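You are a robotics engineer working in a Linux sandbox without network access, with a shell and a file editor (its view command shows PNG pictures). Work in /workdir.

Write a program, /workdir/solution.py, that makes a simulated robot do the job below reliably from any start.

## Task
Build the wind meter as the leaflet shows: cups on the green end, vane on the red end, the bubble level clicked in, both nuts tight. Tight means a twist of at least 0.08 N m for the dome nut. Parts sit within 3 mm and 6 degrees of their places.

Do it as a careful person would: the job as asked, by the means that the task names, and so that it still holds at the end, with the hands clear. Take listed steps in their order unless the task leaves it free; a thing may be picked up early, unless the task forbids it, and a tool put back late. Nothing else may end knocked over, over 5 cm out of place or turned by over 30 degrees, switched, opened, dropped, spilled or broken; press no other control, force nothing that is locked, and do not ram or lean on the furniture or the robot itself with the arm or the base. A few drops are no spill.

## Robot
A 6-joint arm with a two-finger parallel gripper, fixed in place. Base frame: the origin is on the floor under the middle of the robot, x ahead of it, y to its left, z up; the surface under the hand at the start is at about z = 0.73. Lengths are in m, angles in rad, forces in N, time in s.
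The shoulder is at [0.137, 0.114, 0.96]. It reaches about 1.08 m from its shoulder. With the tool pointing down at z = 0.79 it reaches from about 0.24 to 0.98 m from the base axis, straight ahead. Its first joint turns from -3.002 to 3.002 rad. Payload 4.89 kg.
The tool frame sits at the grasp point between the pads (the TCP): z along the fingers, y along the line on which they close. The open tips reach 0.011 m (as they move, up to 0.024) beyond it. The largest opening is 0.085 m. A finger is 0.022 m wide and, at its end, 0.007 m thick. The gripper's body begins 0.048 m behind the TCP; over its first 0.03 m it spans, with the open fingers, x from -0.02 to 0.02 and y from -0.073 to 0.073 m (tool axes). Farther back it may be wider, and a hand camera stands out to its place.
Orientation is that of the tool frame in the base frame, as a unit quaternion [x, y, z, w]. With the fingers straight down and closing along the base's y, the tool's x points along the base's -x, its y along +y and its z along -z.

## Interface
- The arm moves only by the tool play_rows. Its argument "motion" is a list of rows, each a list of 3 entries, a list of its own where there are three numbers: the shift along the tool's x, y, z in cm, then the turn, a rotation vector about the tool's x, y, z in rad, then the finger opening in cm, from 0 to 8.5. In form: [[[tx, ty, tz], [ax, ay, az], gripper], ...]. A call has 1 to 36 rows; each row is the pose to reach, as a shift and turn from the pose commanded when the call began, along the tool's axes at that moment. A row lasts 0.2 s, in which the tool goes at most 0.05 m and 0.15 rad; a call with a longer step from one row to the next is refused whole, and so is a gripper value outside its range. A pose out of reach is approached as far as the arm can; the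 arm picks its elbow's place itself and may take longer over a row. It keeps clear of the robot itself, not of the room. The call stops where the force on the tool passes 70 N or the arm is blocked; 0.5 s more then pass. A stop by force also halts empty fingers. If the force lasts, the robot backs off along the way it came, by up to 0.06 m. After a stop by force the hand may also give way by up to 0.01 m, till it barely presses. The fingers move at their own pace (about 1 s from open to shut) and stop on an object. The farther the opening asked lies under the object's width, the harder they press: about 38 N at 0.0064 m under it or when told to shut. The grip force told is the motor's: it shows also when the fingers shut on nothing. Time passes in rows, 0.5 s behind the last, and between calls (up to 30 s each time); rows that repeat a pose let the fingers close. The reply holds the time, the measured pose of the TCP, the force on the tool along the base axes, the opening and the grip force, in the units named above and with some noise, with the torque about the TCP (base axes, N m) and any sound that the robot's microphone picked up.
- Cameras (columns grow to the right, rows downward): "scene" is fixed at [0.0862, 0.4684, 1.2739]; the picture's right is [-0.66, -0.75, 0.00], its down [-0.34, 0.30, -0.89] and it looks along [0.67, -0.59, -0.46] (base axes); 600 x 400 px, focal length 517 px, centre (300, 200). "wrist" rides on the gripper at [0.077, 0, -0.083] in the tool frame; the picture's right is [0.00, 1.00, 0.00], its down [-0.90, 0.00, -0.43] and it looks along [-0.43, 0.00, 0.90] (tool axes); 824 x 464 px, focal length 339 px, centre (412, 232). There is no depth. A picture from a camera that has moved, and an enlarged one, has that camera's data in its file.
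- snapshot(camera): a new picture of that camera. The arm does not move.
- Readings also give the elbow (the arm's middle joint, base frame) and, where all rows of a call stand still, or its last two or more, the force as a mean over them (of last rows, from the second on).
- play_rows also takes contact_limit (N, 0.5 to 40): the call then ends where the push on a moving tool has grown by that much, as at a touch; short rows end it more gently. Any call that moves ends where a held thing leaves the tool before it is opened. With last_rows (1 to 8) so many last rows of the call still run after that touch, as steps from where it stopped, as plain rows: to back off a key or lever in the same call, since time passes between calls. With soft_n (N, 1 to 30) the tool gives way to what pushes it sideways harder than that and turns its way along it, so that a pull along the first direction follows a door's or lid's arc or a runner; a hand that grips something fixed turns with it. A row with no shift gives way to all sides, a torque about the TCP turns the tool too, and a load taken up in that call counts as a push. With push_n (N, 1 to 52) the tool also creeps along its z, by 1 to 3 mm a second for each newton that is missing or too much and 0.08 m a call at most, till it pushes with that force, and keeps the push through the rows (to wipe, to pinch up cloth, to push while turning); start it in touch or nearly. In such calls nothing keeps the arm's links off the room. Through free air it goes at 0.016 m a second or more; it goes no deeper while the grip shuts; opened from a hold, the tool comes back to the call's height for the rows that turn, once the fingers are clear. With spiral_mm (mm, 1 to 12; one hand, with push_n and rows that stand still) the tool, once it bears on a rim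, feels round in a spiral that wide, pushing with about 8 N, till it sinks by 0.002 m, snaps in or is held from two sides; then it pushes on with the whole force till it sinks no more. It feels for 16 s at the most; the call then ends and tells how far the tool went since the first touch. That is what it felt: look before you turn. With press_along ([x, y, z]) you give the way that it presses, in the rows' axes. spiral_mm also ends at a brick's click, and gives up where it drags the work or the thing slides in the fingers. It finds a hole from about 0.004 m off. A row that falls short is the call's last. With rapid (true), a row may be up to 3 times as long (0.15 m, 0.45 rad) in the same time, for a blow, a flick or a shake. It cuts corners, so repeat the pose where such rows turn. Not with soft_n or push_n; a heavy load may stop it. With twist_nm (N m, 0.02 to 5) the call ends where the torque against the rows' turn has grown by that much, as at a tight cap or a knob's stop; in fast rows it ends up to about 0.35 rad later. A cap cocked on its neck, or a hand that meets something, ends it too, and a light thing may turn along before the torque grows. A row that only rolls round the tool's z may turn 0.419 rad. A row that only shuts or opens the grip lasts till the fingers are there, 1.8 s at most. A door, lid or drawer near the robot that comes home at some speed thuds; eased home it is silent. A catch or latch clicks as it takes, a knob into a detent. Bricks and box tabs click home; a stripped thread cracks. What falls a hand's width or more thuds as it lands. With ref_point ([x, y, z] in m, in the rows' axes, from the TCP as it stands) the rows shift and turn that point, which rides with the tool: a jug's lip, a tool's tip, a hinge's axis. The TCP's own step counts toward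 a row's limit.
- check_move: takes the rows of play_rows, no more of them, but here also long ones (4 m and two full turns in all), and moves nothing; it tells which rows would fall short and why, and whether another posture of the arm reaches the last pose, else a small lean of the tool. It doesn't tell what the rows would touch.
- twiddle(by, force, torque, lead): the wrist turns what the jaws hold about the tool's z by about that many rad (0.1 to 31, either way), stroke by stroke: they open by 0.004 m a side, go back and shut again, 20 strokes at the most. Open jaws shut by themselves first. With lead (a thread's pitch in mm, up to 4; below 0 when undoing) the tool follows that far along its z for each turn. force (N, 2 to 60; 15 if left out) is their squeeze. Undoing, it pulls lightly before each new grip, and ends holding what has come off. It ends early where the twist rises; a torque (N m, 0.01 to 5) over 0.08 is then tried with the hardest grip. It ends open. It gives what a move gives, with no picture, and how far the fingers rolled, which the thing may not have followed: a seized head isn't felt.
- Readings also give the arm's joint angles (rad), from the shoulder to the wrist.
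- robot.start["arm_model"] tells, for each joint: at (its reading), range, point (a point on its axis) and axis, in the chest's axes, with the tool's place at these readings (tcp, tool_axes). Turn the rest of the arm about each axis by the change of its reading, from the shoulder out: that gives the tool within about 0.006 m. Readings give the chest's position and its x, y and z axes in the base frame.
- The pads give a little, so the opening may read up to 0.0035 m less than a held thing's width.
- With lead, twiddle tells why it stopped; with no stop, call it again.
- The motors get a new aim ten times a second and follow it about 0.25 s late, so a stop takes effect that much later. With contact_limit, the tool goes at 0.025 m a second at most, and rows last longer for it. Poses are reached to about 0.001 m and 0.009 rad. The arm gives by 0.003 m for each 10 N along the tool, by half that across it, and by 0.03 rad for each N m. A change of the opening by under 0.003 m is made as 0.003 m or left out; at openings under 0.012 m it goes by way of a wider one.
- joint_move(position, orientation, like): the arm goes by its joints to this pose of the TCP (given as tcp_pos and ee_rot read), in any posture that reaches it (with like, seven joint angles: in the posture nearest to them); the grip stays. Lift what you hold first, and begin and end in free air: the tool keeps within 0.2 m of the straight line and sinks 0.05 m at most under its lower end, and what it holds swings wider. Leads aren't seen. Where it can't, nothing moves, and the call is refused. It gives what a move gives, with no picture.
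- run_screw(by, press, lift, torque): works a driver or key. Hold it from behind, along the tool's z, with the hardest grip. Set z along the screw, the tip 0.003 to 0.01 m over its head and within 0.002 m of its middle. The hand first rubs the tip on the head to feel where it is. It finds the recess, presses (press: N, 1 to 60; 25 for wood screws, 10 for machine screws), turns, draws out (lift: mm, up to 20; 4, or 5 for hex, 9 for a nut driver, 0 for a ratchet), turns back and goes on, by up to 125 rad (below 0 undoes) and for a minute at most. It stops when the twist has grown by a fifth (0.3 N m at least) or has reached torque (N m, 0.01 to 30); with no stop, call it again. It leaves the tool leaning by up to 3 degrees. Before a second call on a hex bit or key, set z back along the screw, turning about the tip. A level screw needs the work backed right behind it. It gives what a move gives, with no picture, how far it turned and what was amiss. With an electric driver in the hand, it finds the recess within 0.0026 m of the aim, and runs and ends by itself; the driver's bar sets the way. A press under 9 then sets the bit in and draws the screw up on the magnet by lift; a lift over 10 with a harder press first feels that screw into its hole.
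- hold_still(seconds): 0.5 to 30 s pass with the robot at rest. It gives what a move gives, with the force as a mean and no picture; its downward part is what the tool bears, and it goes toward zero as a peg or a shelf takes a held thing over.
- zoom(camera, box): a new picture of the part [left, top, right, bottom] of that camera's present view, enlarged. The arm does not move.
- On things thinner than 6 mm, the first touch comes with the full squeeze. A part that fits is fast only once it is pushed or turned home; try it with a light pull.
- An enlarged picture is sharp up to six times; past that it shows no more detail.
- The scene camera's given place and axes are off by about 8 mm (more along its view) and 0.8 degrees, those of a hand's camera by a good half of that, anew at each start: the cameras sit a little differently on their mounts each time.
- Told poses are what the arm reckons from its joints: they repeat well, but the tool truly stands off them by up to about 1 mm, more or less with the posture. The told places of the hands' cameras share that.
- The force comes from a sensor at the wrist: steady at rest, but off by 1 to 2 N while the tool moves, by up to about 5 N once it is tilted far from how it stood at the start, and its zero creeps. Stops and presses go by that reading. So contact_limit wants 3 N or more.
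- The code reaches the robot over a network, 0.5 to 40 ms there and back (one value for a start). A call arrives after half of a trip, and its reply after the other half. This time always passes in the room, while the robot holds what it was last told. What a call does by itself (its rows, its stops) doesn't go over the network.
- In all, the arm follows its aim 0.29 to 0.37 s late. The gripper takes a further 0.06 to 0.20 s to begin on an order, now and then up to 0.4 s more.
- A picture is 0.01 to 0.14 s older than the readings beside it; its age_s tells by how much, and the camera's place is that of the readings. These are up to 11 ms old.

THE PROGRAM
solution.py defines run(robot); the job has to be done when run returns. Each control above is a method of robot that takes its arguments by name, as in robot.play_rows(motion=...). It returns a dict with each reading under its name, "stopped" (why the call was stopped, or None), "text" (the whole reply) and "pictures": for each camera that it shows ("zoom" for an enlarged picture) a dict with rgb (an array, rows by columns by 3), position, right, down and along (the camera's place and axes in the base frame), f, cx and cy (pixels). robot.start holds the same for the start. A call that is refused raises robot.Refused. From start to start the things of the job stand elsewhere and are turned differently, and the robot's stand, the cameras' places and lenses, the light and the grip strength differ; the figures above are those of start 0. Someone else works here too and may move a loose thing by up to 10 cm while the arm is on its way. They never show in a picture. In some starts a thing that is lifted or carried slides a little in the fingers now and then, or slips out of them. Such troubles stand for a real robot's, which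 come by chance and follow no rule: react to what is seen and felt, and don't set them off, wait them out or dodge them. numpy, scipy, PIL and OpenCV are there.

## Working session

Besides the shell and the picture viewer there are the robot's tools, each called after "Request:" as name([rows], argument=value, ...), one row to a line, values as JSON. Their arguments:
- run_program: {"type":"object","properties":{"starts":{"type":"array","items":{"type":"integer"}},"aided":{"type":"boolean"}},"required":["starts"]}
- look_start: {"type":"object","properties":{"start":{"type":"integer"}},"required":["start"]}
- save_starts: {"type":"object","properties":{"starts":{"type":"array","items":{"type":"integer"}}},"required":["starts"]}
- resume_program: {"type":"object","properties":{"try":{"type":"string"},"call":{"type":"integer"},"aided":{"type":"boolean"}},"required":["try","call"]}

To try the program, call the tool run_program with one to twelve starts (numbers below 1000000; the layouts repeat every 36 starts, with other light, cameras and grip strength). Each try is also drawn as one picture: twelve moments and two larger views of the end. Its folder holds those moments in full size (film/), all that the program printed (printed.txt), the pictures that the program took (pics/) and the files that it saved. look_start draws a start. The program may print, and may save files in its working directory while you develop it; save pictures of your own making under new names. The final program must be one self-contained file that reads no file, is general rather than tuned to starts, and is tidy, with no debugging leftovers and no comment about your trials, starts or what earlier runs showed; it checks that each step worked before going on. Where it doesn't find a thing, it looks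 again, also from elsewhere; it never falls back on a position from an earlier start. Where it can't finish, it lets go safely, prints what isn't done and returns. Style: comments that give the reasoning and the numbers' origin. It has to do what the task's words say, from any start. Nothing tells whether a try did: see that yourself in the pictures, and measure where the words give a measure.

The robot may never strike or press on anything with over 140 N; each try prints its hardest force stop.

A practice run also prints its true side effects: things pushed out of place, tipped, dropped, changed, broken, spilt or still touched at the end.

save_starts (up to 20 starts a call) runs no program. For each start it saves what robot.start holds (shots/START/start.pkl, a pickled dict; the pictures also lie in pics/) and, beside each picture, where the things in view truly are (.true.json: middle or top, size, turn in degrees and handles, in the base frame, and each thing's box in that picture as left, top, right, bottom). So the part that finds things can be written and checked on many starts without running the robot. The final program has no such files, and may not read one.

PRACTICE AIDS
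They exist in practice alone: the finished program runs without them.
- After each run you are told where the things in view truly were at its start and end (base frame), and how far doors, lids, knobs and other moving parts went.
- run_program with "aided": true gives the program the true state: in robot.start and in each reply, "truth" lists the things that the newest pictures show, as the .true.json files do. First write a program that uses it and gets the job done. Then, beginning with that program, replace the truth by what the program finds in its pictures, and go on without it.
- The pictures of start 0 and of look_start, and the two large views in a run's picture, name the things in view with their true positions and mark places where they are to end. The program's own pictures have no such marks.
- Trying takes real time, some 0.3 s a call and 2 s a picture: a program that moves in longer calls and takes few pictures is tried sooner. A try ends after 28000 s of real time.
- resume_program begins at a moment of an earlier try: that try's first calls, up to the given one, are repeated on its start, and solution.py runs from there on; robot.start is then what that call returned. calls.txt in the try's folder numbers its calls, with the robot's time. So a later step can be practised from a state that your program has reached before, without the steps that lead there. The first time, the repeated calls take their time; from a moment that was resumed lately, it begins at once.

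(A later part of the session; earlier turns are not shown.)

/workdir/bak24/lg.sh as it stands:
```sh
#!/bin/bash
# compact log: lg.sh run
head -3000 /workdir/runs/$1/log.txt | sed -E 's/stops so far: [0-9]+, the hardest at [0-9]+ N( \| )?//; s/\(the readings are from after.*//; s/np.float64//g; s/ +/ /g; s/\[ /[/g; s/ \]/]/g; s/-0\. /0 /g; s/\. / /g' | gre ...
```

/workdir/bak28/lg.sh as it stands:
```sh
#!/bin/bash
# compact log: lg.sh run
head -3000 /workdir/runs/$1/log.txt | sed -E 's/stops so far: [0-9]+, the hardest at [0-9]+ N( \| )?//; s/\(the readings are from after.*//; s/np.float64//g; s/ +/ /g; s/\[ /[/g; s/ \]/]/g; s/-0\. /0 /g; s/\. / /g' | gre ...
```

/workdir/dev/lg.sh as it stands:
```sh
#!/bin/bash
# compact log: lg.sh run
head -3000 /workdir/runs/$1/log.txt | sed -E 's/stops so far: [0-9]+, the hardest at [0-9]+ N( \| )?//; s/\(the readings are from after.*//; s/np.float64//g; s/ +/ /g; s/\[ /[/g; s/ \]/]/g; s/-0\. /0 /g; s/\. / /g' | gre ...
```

```bash
cd /workdir/dev && ./lg.sh 029_start7 190 | head -40
```

```text
## 0 find the parts call 0 t 0 wall 0
 stock 22 []
 calibration [-0.1 -1.9 2.2 0.3 0.2 0.] 0.09
 mount [-0.33 0.44 -0.28 -0.14 -0.]
 stock 22 []
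## 1 bring the cross arm within reach call 29 t 83.5 wall 217
## 2 click the bubble level in call 29 t 83.5 wall 217
 seen bubble level 0.95 [631.5 180 737.9 0.1 0 -0.] moved [0 -0.1 -0.1 0 0 -0.]
 grip 9.6 [0 0 29.6 180 0 180.] 8
 took 19.7 [0.3 -0.17 0.53] [0.1 0 0.2 0.1 -0.1 -0.]
 gripped 0.95 [0 -0.1 -0.1 0 0 0.]
 tip 0.58 [817.8 40.1 873.7] moved [0.16 -0.24 0.04]
 tip 0.86 [817.8 -189.7 851.5] moved [0.35 -0.1 -0.12]
 in hand 0.83 [0 0 0 0 0.1 -0.] 0.83 [0 0 0.1 0 0.7 -0.] 19.7
 push 4.2 [-0.06 0.26 0.43] [0.53 0.21] 0.0197 ['[-0.02, 0.01, 0.01]']
 push 2.1 [-1.05 -0.84 2.3] [0.43 -0.19] 0.0197 ['[-0.04, 0.01, 0.0]']
 push 2.0 [-1.95 -2.19 6.52] [0.43 0.01] 0.0197 ['[0.01, 0.1, 0.0]']
 push 1.9 [-2.59 -0.56 10.63] [0.53 -0.29] 0.0197 ['[0.01, 0.02, 0.0]']
 push 1.8 [-4.79 -1.54 16.57] [0.63 -0.09] 0.0197 ['[0.0, 0.15, 0.0]']
 push 1.7 [-6.04 -1.36 20.42] [0.63 -0.09] 0.0197 ['[-0.02, 0.17, 0.0]']
 push -1.6 [-4.3 -1.78 21.11] [1.13 -0.39] 0.0197 ['[0.03, 0.06, -0.01]']
 push -1.7 [-3.48 -1.97 24.] [1.13 -0.39] 0.0197 ['[0.1, 0.08, -0.01]']
 push -1.7 [-4.53 -1.66 27.94] [1.13 -0.29] 0.0197 ['[0.04, 0.13, 0.02]']
 push -1.7 [-6.11 -1.25 33.6] [1.23 -0.29] 0.0197 ['[0.1, 0.17, 0.01]']
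 push -1.7 [-6.75 1.27 37.77] [1.23 -0.39] 0.0197 ['[0.05, 0.25, -0.02]']
 eased -1.3 [1.08 -2.43 1.7] [0.63 -0.09] 0.0197
 eased -1.3 [0.44 -0.99 0.79] [0.73 -0.19] 0.0197
 seen bubble level 0.64 [819.6 -74.9 788.9 -14.9 0 -0.1] moved [0.9 0.4 1 0 0 -0.]
 seen bubble level 0.68 [818.9 -74.8 789.4 -14.9 0 -0.1] moved [-0.6 0 0.5 0 0 0.]
 grip 9.6 [0 0 29.6 180 0 180.] 8
 took 19.7 [-0.05 -1.36 0.29] [-0.1 0.1 0.2 0.1 -0.1 0.3]
 gripped 0.96 [0.2 0.1 0 0 0 -0.]
 tip 0.92 [818 40.1 873.7] moved [0.15 -0.02 0.04]
 tip 0.94 [818 -189.6 851.5] moved [0.23 0.12 0.04]
 in hand 0.95 [0 0 0 0 0 -0.] 0.95 [0 0 0 0 -0.2 -0.] 19.7
 push 3.8 [0.09 0.11 0.22] [0.53 -0.21] 0.0197 ['[-0.03, 0.04, 0.01]']
 push 1.5 [1.05 -0.12 0.47] [0.63 -0.31] 0.0197 ['[-0.06, 0.07, 0.0]']
 push 0.3 [0.81 0.11 2.9] [0.93 -0.31] 0.0197 ['[-0.1, 0.04, 0.01]']
 push 0.2 [1.23 0.1 7.87] [0.83 -0.31] 0.0197 ['[0.04, 0.03, 0.01]']
 push 0.2 [-0.74 -0.04 12.] [1.13 -0.21] 0.0197 ['[-0.05, 0.04, 0.0]']
```

```bash
cd /workdir/dev && ./lg.sh 029_start4 190 | sed -n '/^## 7/,$p' | cut -c1-170 | grep -v "drawn"; ./lg.sh 029_start1 200 | grep -n -B6 -A6 "70 N\|force stop\|passed" | cut -c1-200 | head -60
```

```text
## 7 press the green end's bearing on call 162 t 343.8 wall 408
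 seen ball bearing 0.9 [652 205.7 748.2 0.3 0 -0.] moved [-0.6 0.5 -0.8 0 0 0.]
 grip 9.5 [0 0 24.2 180 0 180.] 9
 took 18.9 [-0.41 -0.92 0.93] [-0.3 0 -0.3 0 -0.2 0.]
 gripped 0.89 [-0.1 0.1 0 0 0 0.]
 tip 0.98 [767.4 140.9 873.6] moved [0.2 0.24 0.01]
 in hand 0.95 [0 0 0 0 0 -0.] 0.95 [0 0 0 0 -0.1 -0.] 18.9
 [179 play_rows] stopped in row 7: CONTACT
 push -0.3 [-1.11 -1.15 4.24] [0.41 0.23] 0.0189 ['[0.14, -0.05, 0.03]']
 push -1.1 [-1.53 -0.76 8.87] [0.41 0.23] 0.0189 ['[0.15, -0.06, 0.03]']
 push -1.6 [-1.59 1.18 12.5] [0.51 0.13] 0.0189 ['[0.16, -0.03, 0.03]']
 eased -1.3 [-0.38 -0.95 0.71] [0.61 -0.17] 0.0189
 bearing 0.89 [0.2 0 35.4 0 0 0.]
 seen vane hub 0.63 [630.2 -276.9 737.2 87.9 0 0.] moved [-0.5 0 -0.8 -0.1 0 0.]
 grip 9.5 [0 0 40.9 0 0 180.] 0
 took 14.7 [-0.42 -0.51 1.29] [0.5 0.8 0.2 -0.1 0 0.2]
 gripped 0.57 [0 -0.7 -0.1 0.3 0 0.]
 tip 0.96 [767.6 140.9 873.6] moved [0.26 0.05 0.06]
 in hand 0.65 [0 0 0.1 0 0 0.] 0.67 [-0.1 0 0.2 0 -0.1 0.] 14.7
 [204 play_rows] stopped in row 7: CONTACT
 lowered [-0.2 0.2 -0.7 0 0 0.] [0.2 -0.4 1.6]
 stroke False 6.000000000000001 [0.23 -0.22 3.45]
 push 1.1 [-0.45 -0.19 3.91] [0.4 0.83] 0.0147 ['[0.16, 0.0, 0.0]']
 push 1.1 [-0.67 1.18 9.46] [0.4 0.83] 0.0147 ['[0.19, 0.03, -0.01]']
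 push 0.1 [-0.64 2.04 12.51] [0.2 0.43] 0.0147 ['[0.15, 0.07, -0.01]']
 push -1.4 [-0.06 3.22 15.] [0.2 0.33] 0.0147 ['[0.21, 0.16, 0.0]']
 push -3.1 [-0.55 2.45 15.2] [0.3 0.03] 0.0147 ['[0.35, 0.17, -0.01]']
 eased -3.1 [0.8 -1.79 0.7] [0.4 -0.07] 0.0147
 stroke False 6.000000000000001 [0.26 -0.08 -1.12]
 push 2.0 [-0.28 -1.75 5.76] [0.4 0.13] 0.0147 ['[0.24, 0.16, -0.01]']
 push 1.8 [-0.76 -1.33 9.64] [0.6 0.43] 0.0147 ['[0.22, 0.16, -0.02]']
 push 1.6 [-0.85 0.49 13.37] [0.7 0.53] 0.0147 ['[0.29, 0.16, -0.02]']
 push -0.2 [-1.38 2.51 15.77] [0.6 0.13] 0.0147 ['[0.29, 0.13, 0.0]']
 push -1.8 [-1.25 3.85 17.2] [0.7 -0.07] 0.0147 ['[0.18, 0.18, 0.0]']
 push -4.3 [-1.57 4.77 18.02] [1.1 -0.27] 0.0147 ['[0.19, 0.01, -0.01]']
 eased -4.2 [1.71 -1.3 0.78] [0.7 -0.37] 0.0147
 stroke True 0.0 [0.72 -0.38 -7.31]
 push 23.0 [-0.25 -0.42 4.08] [0.11 0.16] 0.0147 ['[0.0, 0.08, 0.02]']
 push 22.9 [-0.96 -0.08 7.94] [0.21 0.16] 0.0147 ['[0.02, 0.09, 0.02]']
 push 22.6 [-1.23 2.01 12.85] [0.41 0.36] 0.0147 ['[0.13, 0.06, 0.01]']
 push 21.5 [-1 3.28 15.02] [0.91 0.16] 0.0147 ['[0.17, 0.06, 0.01]']
 push 19.4 [-1.06 3.62 15.69] [0.91 0.06] 0.0147 ['[0.22, 0.06, 0.01]']
 push 14.4 [-1.19 3.21 15.83] [1.11 0.16] 0.0147 ['[0.26, 0.01, 0.01]']
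 push 9.5 [1.1 3.28 16.58] [1.11 -0.04] 0.0147 ['[0.33, 0.04, 0.05]']
 push 7.0 [-0.34 3.44 16.45] [1.21 -0.54] 0.0147 ['[0.33, -0.04, 0.03]']
 push 4.9 [0.65 3.66 16.88] [1.11 0.06] 0.0147 ['[0.31, -0.03, 0.03]']
 push 2.5 [-0.05 3.72 16.97] [1.21 -0.74] 0.0147 ['[0.29, 0.09, 0.01]']
 push -0.7 [0.88 4.1 16.94] [1.11 -0.54] 0.0147 ['[0.25, 0.16, 0.02]']
 push -2.1 [0.19 5.52 18.5] [1.31 -0.34] 0.0147 ['[0.17, 0.05, 0.01]']
 push -2.5 [-0.89 7.24 23.07] [1.51 0.16] 0.0147 ['[0.15, 0.12, -0.01]']
 push -2.5 [-0.65 9.5 27.73] [1.51 -0.14] 0.0147 ['[0.17, 0.13, 0.01]']
 push -2.8 [-1 11.64 32.54] [1.81 0.06] 0.0147 ['[0.14, 0.15, -0.01]']
 push -2.6 [-0.9 14.09 37.13] [1.91 -0.44] 0.0147 ['[0.23, 0.18, -0.01]']
 eased -1.6 [2.45 -2.28 2.65] [0.91 -0.44] 0.0147
 eased -1.6 [0.5 -0.56 3.24] [0.91 -0.44] 0.0147
 tip 0.99 [768.7 140.6 873.6] moved [0.1 0.08 0.01]
 bearing 0.7 [0.1 -0.2 0.5 0 0 0.]
## 8 press the red end's bearing on call 256 t 470.6 wall 633
 in hand 0.52 [0 0 1.1 0 0 -0.] 0.6 [0 0 1.2 0 -0.2 -0.] 14.7
 [260 play_rows] stopped in row 11: CONTACT
 seen ball bearing 0.92 [652.3 -154.2 748 0.3 0 0.] moved [-0.8 -1.4 -1 0 0 0.]
 grip 9.5 [0 0 24.2 150 0 -180.] 9
 took 18.9 [0.05 -0.58 1.02] [-0.4 0.3 -0.2 -0.3 -0.1 0.1]
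 gripped 0.9 [0.4 0.4 0 0 0 -0.]
 tip 0.93 [763.6 -89.5 850.9] moved [-3.49 -0.18 0.03]
 in hand 0.96 [0 0 -0.1 0 -0.1 -0.] 0.96 [0 0 -0.1 0 -0.4 -0.] 17.8
 [279 play_rows] stopped in row 7: CONTACT
 push -0.1 [-1.19 -0.52 4.24] [-0.22 -0.67] 0.0178 ['[0.09, -0.05, -0.01]']
 push -0.4 [-1.82 -0.85 9.62] [0.08 -0.87] 0.0178 ['[0.1, -0.05, 0.02]']
 push -0.5 [-3.49 -3.65 13.2] [0.38 -0.47] 0.0178 ['[0.04, 0.03, 0.03]']
 eased -0.3 [-0.03 -0.78 0.9] [0.38 -0.37] 0.0178
 bearing 0.9 [0.2 -0.2 36.6 0 0 0.]
 seen cup hub 0.74 [890.1 46.6 736.8 -42.2 0 -0.] moved [0.6 -0.4 -1.2 -0.1 0 -0.]
 grip 9.5 [0 0 40.9 -150 0 180.] 5
 took 14.7 [-0.3 -0.44 1.01] [-0.2 -0.2 -0.4 0 -0.1 -0.1]
 gripped 0.62 [-0.1 0.3 -0.2 -0.1 0 0.]
 tip 0.89 [763.9 -89.7 850.9] moved [0.23 -0.15 0.06]
 in hand 0.64 [0 0 0.1 0 -0.1 -0.] 0.65 [-0.1 0 0.1 0 -0.3 -0.] 14.7
 [304 play_rows] stopped in row 8: CONTACT
 lowered [0.2 -0.2 -0.9 0.1 -0.2 -0.1] [-0.1 -1.2 1.4]
 stroke False 6.000000000000001 [0.04 -0.32 4.48]
 push 0.8 [-0.26 -1.17 5.16] [0.42 -0.83] 0.0147 ['[0.09, 0.01, 0.01]']
 push 0.5 [-0.94 -1.1 10.48] [0.22 -1.23] 0.0147 ['[0.11, 0.04, 0.03]']
 push 0.3 [-0.69 -3.62 15.08] [0.22 -1.13] 0.0147 ['[-0.02, 0.07, 0.03]']
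 push -0.1 [-2.35 -5.63 18.33] [0.82 -1.63] 0.0147 ['[-0.11, -0.01, 0.03]']
 push -1.0 [-2.17 -7.51 21.42] [1.02 -1.73] 0.0147 ['[-0.25, -0.05, 0.03]']
 push -2.3 [-2.11 -9.09 23.51] [1.42 -2.33] 0.0147 ['[-0.32, -0.05, 0.05]']
 push -3.8 [-1.39 -11.43 26.05] [1.22 -2.13] 0.0147 ['[-0.32, -0.1, 0.02]']
 eased -1.7 [0.08 0.68 6.78] [0.42 0.27] 0.0147
 stroke False 6.000000000000001 [0.52 0.44 1.84]
 push 1.7 [-1.64 -0.76 10.38] [0.42 -0.63] 0.0147 ['[0.1, -0.08, 0.03]']
 push 0.5 [-1.19 -2.77 12.79] [0.82 -2.23] 0.0147 ['[0.03, 0.04, 0.06]']
 push 0.2 [-1.75 -5.69 17.04] [1.42 -2.83] 0.0147 ['[-0.14, 0.0, 0.03]']
 push -0.6 [-1.15 -8.13 20.66] [1.12 -3.53] 0.0147 ['[-0.15, -0.03, 0.0]']
 push -0.7 [-0.74 -10.19 23.83] [0.82 -3.13] 0.0147 ['[-0.25, -0.03, 0.0]']
 push -3.9 [-0.27 -10.78 23.88] [1.02 -2.83] 0.0147 ['[-0.27, -0.02, 0.02]']
 eased -2.2 [-0.9 -0.87 9.08] [0.82 -1.03] 0.0147
 stroke False 6.000000000000001 [0.9 -1.03 -2.38]
 push 1.6 [-0.9 -1.93 12.7] [0.92 -2.03] 0.0147 ['[-0.02, -0.1, 0.02]']
 push 0.6 [-0.79 -3.75 15.56] [1.12 -3.23] 0.0147 ['[-0.17, -0.15, 0.0]']
 push -0.1 [-0.6 -7.13 19.83] [1.02 -3.43] 0.0147 ['[-0.23, -0.09, 0.01]']
 push -0.9 [-0.76 -9.49 23.58] [1.22 -3.93] 0.0147 ['[-0.41, -0.08, 0.01]']
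 push -1.2 [-0.97 -12.16 26.61] [1.22 -4.33] 0.0147 ['[-0.34, -0.03, 0.01]']
 push -2.0 [-1.47 -14.98 29.53] [1.52 -4.83] 0.0147 ['[-0.52, -0.01, 0.01]']
 push -2.8 [-2.07 -17.7 33.15] [2.12 -5.73] 0.0147 ['[-0.64, 0.0, 0.02]']
 push -3.3 [-2.23 -20.55 36.63] [2.02 -6.13] 0.0147 ['[-0.78, 0.02, 0.02]']
 eased -0.4 [-0.6 -5.25 13.95] [1.02 -2.93] 0.0147
 eased -1.0 [-0.37 -3.34 12.62] [0.92 -3.63] 0.0147
 eased -1.4 [-0.2 -2.15 11.99] [0.52 -4.73] 0.0147
 eased -1.6 [-0.4 -2.24 10.6] [1.12 -4.93] 0.0147
 stroke True 0.0 [0.89 -5.44 -6.38]
 push 24.1 [-0.3 -3.72 13.06] [0.84 -2.32] 0.0147 ['[-0.01, -0.02, 0.03]']
 push 21.9 [-0.28 -5.13 14.22] [1.34 -3.72] 0.0147 ['[-0.1, -0.09, 0.0]']
 push 21.4 [-0.61 -7.23 16.83] [1.84 -4.42] 0.0147 ['[-0.18, -0.08, 0.0]']
 push 20.4 [-0.19 -9.72 20.82] [1.04 -5.12] 0.0147 ['[-0.37, -0.03, 0.0]']
 push 20.0 [0.01 -12.72 23.61] [1.44 -4.82] 0.0147 ['[-0.54, 0.01, 0.0]']
 push 18.6 [-1.8 -15.95 26.72] [2.14 -5.72] 0.0147 ['[-0.55, -0.05, 0.01]']
 push 17.8 [-1.46 -18.21 29.02] [2.04 -5.82] 0.0147 ['[-0.56, 0.01, 0.0]']
 push 17.2 [-1.64 -20.68 32.41] [2.24 -5.92] 0.0147 ['[-0.76, 0.04, 0.0]']
 push 16.2 [-1.42 -22.24 34.67] [2.14 -6.42] 0.0147 ['[-0.81, 0.07, 0.01]']
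 push 14.8 [-1.56 -24.89 37.47] [2.44 -7.22] 0.0147 ['[-0.87, 0.09, 0.0]']
 push 14.1 [-1.19 -27.14 40.43] [2.04 -7.22] 0.0147 ['[-0.87, 0.12, -0.01]']
 push 13.3 [-2.02 -29.43 43.57] [2.54 -7.82] 0.0147 ['[-0.94, 0.11, 0.01]']
 push 12.8 [-2.44 -33.07 47.74] [2.74 -7.82] 0.0147 ['[-1.07, 0.15, 0.03]']
 push 12.1 [-2.93 -36.15 50.17] [3.14 -8.02] 0.0147 ['[-1.12, 0.19, 0.0]']
 push 11.6 [-2.76 -38.33 52.54] [3.44 -8.12] 0.0147 ['[-1.2, 0.18, 0.04]']
 push 10.2 [-2.01 -41.3 55.6] [3.84 -8.82] 0.0147 ['[-1.25, 0.17, 0.02]']
 [357 play_rows] stopped in row 3: the force on the tool passed its limit at 73 N 
 push 11.0 [-2.1 -42.76 57.23] [5.34 -8.22] 0.0147 ['[0.19, 0.07, 0.05]']
 eased 14.1 [0.11 -10.49 19.1] [1.24 -5.52] 0.0147
 eased 12.7 [0.24 -8.98 17.46] [0.94 -7.22] 0.0147
 eased 11.5 [0.15 -6.34 13.89] [1.14 -8.92] 0.0147
 eased 10.6 [-0.05 -4.55 12.72] [1.34 -9.52] 0.0147
 tip 0.33 [766.9 -94 850.9] moved [1.33 10.85 -0.]
Trouble: the tip of a shaft is not where it was
 again 8 of 8 [('vane tail', (0.39))]
 tip 0.36 [766.9 -90.2 850.9] moved [-1.51 8.84 -0.]
Trouble: the tip of a shaft is not where it was
 again 8 of 8 [('vane tail', (0.43))]
 in hand 0.74 [0 0 0.7 0 0.1 -0.] 0.74 [0.1 0 0.7 0 0.2 -0.] 14.7
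 [417 play_rows] stopped in row 12: CONTACT
 tip 0.38 [763.9 -88.8 850.9] moved [-4.48 10.29 0.]
Trouble: the tip of a shaft is not where it was
 again 9 of 9 []
 tip 0.41 [763.3 -88.5 850.9] moved [-5.13 10.63 -0.]
Trouble: the tip of a shaft is not where it was
 again 9 of 9 []
 tip 0.35 [767.1 -90.1 850.9] moved [-1.33 8.99 -0.]
Trouble: the tip of a shaft is not where it was
 again 9 of 9 []
 tip 0.42 [763.6 -88.6 850.9] moved [-4.79 10.45 0.]
Trouble: the tip of a shaft is not where it was
GAVE UP the tip of a shaft is not where it was
205- push 16.3 [-1.89 -26.78 43.66] [2.66 -7.09] 0.0141 ['[-0.99, 0.24, -0.01]']
206- push 15.2 [-1.31 -29.06 47.06] [2.56 -7.59] 0.0141 ['[-1.01, 0.26, -0.01]']
207- push 14.7 [-1.5 -31.57 50.24] [2.66 -7.69] 0.0141 ['[-1.16, 0.26, -0.01]']
208- push 14.1 [-3.17 -33.54 52.94] [3.16 -7.99] 0.0141 ['[-1.21, 0.24, 0.02]']
209- push 13.0 [-1.91 -36.52 55.9] [3.56 -8.59] 0.0141 ['[-1.41, 0.27, 0.01]']
210- push 11.0 [-0.47 -36.27 56.98] [4.26 -6.99] 0.0135 ['[-0.96, 0.13, 0.06]']
211: [366 play_rows] stopped in row 3: the force on the tool passed its limit at 72 N 
212- push 11.8 [0.6 1.4 4.7] [5.46 -5.69] 0.0141 ['[0.22, 0.13, 0.03]']
213- eased 13.4 [4.25 -6.56 14.69] [2.16 -3.99] 0.0141
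214- eased 12.8 [0.84 -4.51 13.8] [2.46 -5.19] 0.0141
215- eased 11.6 [0.76 -3.39 12.77] [2.46 -6.49] 0.0141
216- eased 11.0 [1.07 -2.61 10.96] [1.86 -7.09] 0.0141
217- drawn [0.6 4.99 1.24] 5.22 0.0141
```

```bash
cd /workdir/dev && ./lg.sh 029_start7 170 | sed -n '40,130p' | cut -c1-140; grep -n "heard" /workdir/runs/029_start7/log.txt | head; for r in 029_start16 029_start1 029_start4 028_start8 028_start6; do ./lg.sh $r 150 | sed -n '/^## 2/,/^## 3/p' | grep "push\|heard" | cut -c1-42 | tr '\n' ';'; echo; done
```

```text
 push 0.2 [-0.74 -0.04 12.] [1.13 -0.21] 0.0197 ['[-0.05, 0.04, 0.0]']
 push 0.1 [-0.7 0.78 17.24] [1.33 -0.31] 0.0197 ['[-0.03, 0.08, 0.01]']
 push -1.4 [-0.74 0.8 19.18] [1.43 -0.51] 0.0197 ['[0.0, 0.05, 0.01]']
 push -1.5 [-3.35 -0.75 23.55] [1.53 -0.41] 0.0197 ['[0.04, 0.14, 0.03]']
 push -1.6 [-4.8 1.16 29.23] [1.53 -0.51] 0.0197 ['[0.04, 0.15, 0.06]']
 push -1.6 [-2.58 1.26 32.94] [1.53 -0.51] 0.0197 ['[0.14, 0.16, 0.02]']
 push -1.7 [-7.24 2.03 38.78] [1.63 -0.61] 0.0197 ['[0.14, 0.3, 0.03]']
 push -1.7 [-5.12 1.86 42.54] [1.63 -0.61] 0.0197 ['[0.13, 0.28, 0.05]']
 push -1.7 [-6.46 2.18 47.88] [1.63 -0.61] 0.0197 ['[0.15, 0.36, 0.04]']
 eased -0.9 [2.47 0.1 1.69] [0.93 -0.51] 0.0197
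 eased -0.9 [1.19 -0.94 0.91] [1.23 -0.21] 0.0197
 seen bubble level 0.68 [819.2 -75 789.1 -14.9 0.1 -0.] moved [0 0 0.8 0 0 0.]
 seen bubble level 0.79 [818.6 -74.4 790 -14.9 0.1 -0.] moved [-0.7 0.4 1 0 0 0.]
 grip 9.6 [0 0 29.6 180 0 180.] 8
 took 19.7 [0.21 0.1 0.23] [-0.6 0 0.1 0.1 -0.1 0.2]
 gripped 0.95 [0.2 -0.2 0 0 0 0.]
 tip 0.9 [818.1 40.4 873.7] moved [0.12 0.28 0.03]
 tip 0.94 [818.3 -189.8 851.6] moved [0.26 -0.23 0.04]
 in hand 0.94 [0 0 0 0 0 -0.] 0.94 [0 0 0 0 -0.2 -0.] 19.7
 push 4.3 [-0.07 0.5 0.11] [0.39 0.4] 0.0197 ['[-0.06, 0.02, 0.01]']
 push 1.2 [0.5 -0.61 0.02] [0.69 -0.1] 0.0197 ['[-0.13, -0.01, 0.0]']
 push 0.7 [-0.36 -0.2 3.23] [0.79 -0.2] 0.0197 ['[-0.03, -0.03, 0.0]']
 push 0.7 [-1.45 0.09 7.91] [0.89 -0.1] 0.0197 ['[-0.05, 0.05, 0.0]']
 push 0.6 [-0.88 0.19 13.17] [0.89 -0.1] 0.0197 ['[-0.05, 0.09, -0.01]']
 push 0.5 [-1.75 0.36 17.25] [0.99 -0.2] 0.0197 ['[-0.05, 0.05, 0.0]']
 push 0.3 [-3.23 -0.99 20.98] [1.09 -0.1] 0.0197 ['[-0.07, 0.08, 0.0]']
 push -2.0 [-2.79 0.48 22.97] [1.49 -0.2] 0.0197 ['[0.04, 0.1, -0.01]']
 push -2.0 [-4.71 0.85 27.21] [1.59 -0.2] 0.0197 ['[0.06, 0.15, 0.0]']
 push -2.0 [-6.24 1.17 32.68] [1.59 -0.2] 0.0197 ['[0.06, 0.24, 0.01]']
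 push -2.0 [-7.28 1.49 36.7] [1.59 -0.2] 0.0197 ['[0.12, 0.32, 0.02]']
 push -2.1 [-8.36 1.73 40.71] [1.69 -0.2] 0.0197 ['[0.1, 0.31, -0.01]']
 eased -1.7 [1.5 -1.31 0.89] [0.79 -0.4] 0.0197
 seen bubble level 0.63 [819.8 -75.3 788.6 -14.9 0 -0.1] moved [0.8 0.1 1 0 0 -0.]
Trouble: the bubble level does not click in
 again 15 of 16 []
 hunt bubble level 0.3 [821.3 -76.3] 0.3 [818 -53.8 746.5 -131.4 -18.6 -11.]
 hunt bubble level 0.08 [849.3 -80.2] 0.26 [833.5 -83.5 770.8 -1.6 84.2 0.1]
Trouble: the bubble level is not in sight
 again 15 of 16 [('wind cup', (0.39))]
 hunt bubble level 0.29 [821.3 -76.3] 0.31 [815.6 -53 747.3 8.9 21.1 -2.8]
 hunt bubble level 0.08 [849.3 -80.2] 0.32 [833.6 -80.8 773.7 -0.8 85.1 -0.7]
Trouble: the bubble level is not in sight
 again 15 of 16 []
 hunt bubble level 0.3 [821.3 -76.3] 0.26 [814.5 -52.8 748 15.6 25.8 2.3]
 hunt bubble level 0.09 [847.3 -80.2] 0.31 [833.4 -85.1 778 -0.8 84.4 -0.7]
Trouble: the bubble level is not in sight
 again 15 of 16 []
 hunt bubble level 0.3 [821.3 -76.3] 0.32 [821.9 -52.8 745 141.5 -13.5 18.4]
 hunt bubble level 0.08 [849.3 -80.2] 0.26 [833.6 -78.6 768.2 -0.1 84.5 1.9]
 hunt bubble level 0.06 [817.9 -342.3] 0.47 [802.5 -349.3 750.6 176.3 84.2 2.1]
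Trouble: the bubble level is not in sight
 again 15 of 16 []
 hunt bubble level 0.31 [821.3 -76.3] 0.31 [818.6 -53.4 746.5 141.8 -12.8 17.3]
 hunt bubble level 0.09 [847.3 -80.2] 0.27 [833.6 -78.8 773.8 -0.1 83.5 1.8]
Trouble: the bubble level is not in sight
GAVE UP the bubble level is not in sight
 push 4.5 [0.01 0.5 0.03] [0.22 0.18] 0.01; push 2.4 [0.13 -0.11 2.06] [-0.08 0.28] 0; push 2.3 [-0.37 0.25 6.56] [0.02 0.18] 0.; push 2.2 [-1.46 0.48 10.64] [0.22 -0.02] ; push 2.0 [-3.45 1.14 16.82] [0.22 -0.02] ; [58 play_rows] heard: snap; push 1.1 [-5.19 1.49 19.82] [0.02 -0.32] ;
 push 4.2 [0.72 0.01 0.52] [-0.25 -0.24] 0; push 2.1 [0.89 -0.18 1.83] [-0.25 -0.24] ; push 1.9 [0.22 -0.02 6.62] [-0.05 -0.24] ; push 1.8 [-1.12 0.94 10.72] [0.25 -0.14] ; push 1.6 [-3.02 1.16 16.45] [0.55 -0.14] ; push 1.5 [-4.39 1.39 20.67] [0.65 -0.04] ; [59 play_rows] heard: snap; push 0.3 [-5.52 1.12 22.17] [0.45 -0.14] ;
 push 3.7 [-0.92 -1.1 1.1] [0.04 0.48] 0.0; push 2.2 [-1.15 -1.43 2.6] [-0.16 0.28] 0; push 2.2 [-1.91 -1.33 6.99] [-0.06 0.28] ; push 2.0 [-3.55 -1.13 12.93] [-0.06 0.28]; push 2.0 [-4.79 -0.94 17.32] [0.04 0.18] ; push 1.9 [-6.13 -0.77 21.61] [0.04 0.18] ; [74 play_rows] heard: snap; push 1.1 [-8.97 -0.21 26.61] [-0.26 0.18];
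 push 3.7 [0.48 0.36 0.74] [-0.02 -0.39] 0; push 2.1 [0.69 0.21 1.96] [0.18 -0.59] 0.; push 2.0 [-0.34 0.46 6.92] [0.28 -0.59] 0; push 1.9 [-1.54 0.73 10.86] [0.38 -0.49] ; push 1.8 [-3.36 1.12 16.63] [0.38 -0.49] ; push 1.7 [-4.51 1.35 20.54] [0.38 -0.49] ; [108 play_rows] heard: snap; push 0.8 [-6.82 1.52 23.54] [0.08 -0.49] ;
 push 4.4 [-0.11 0.54 -0.06] [-0.03 -0.05]; push 1.7 [-0.16 0.12 1.74] [-0.13 -0.35] ; push 1.6 [-0.68 -0.22 6.75] [0.07 -0.15] ; push 1.5 [-1.21 -0.7 10.91] [0.57 0.45] 0; push 1.4 [0.19 0.16 14.89] [0.27 0.35] 0.; [94 play_rows] heard: snap; push 0.5 [-3.93 -3.86 20.17] [0.27 -0.05];
```

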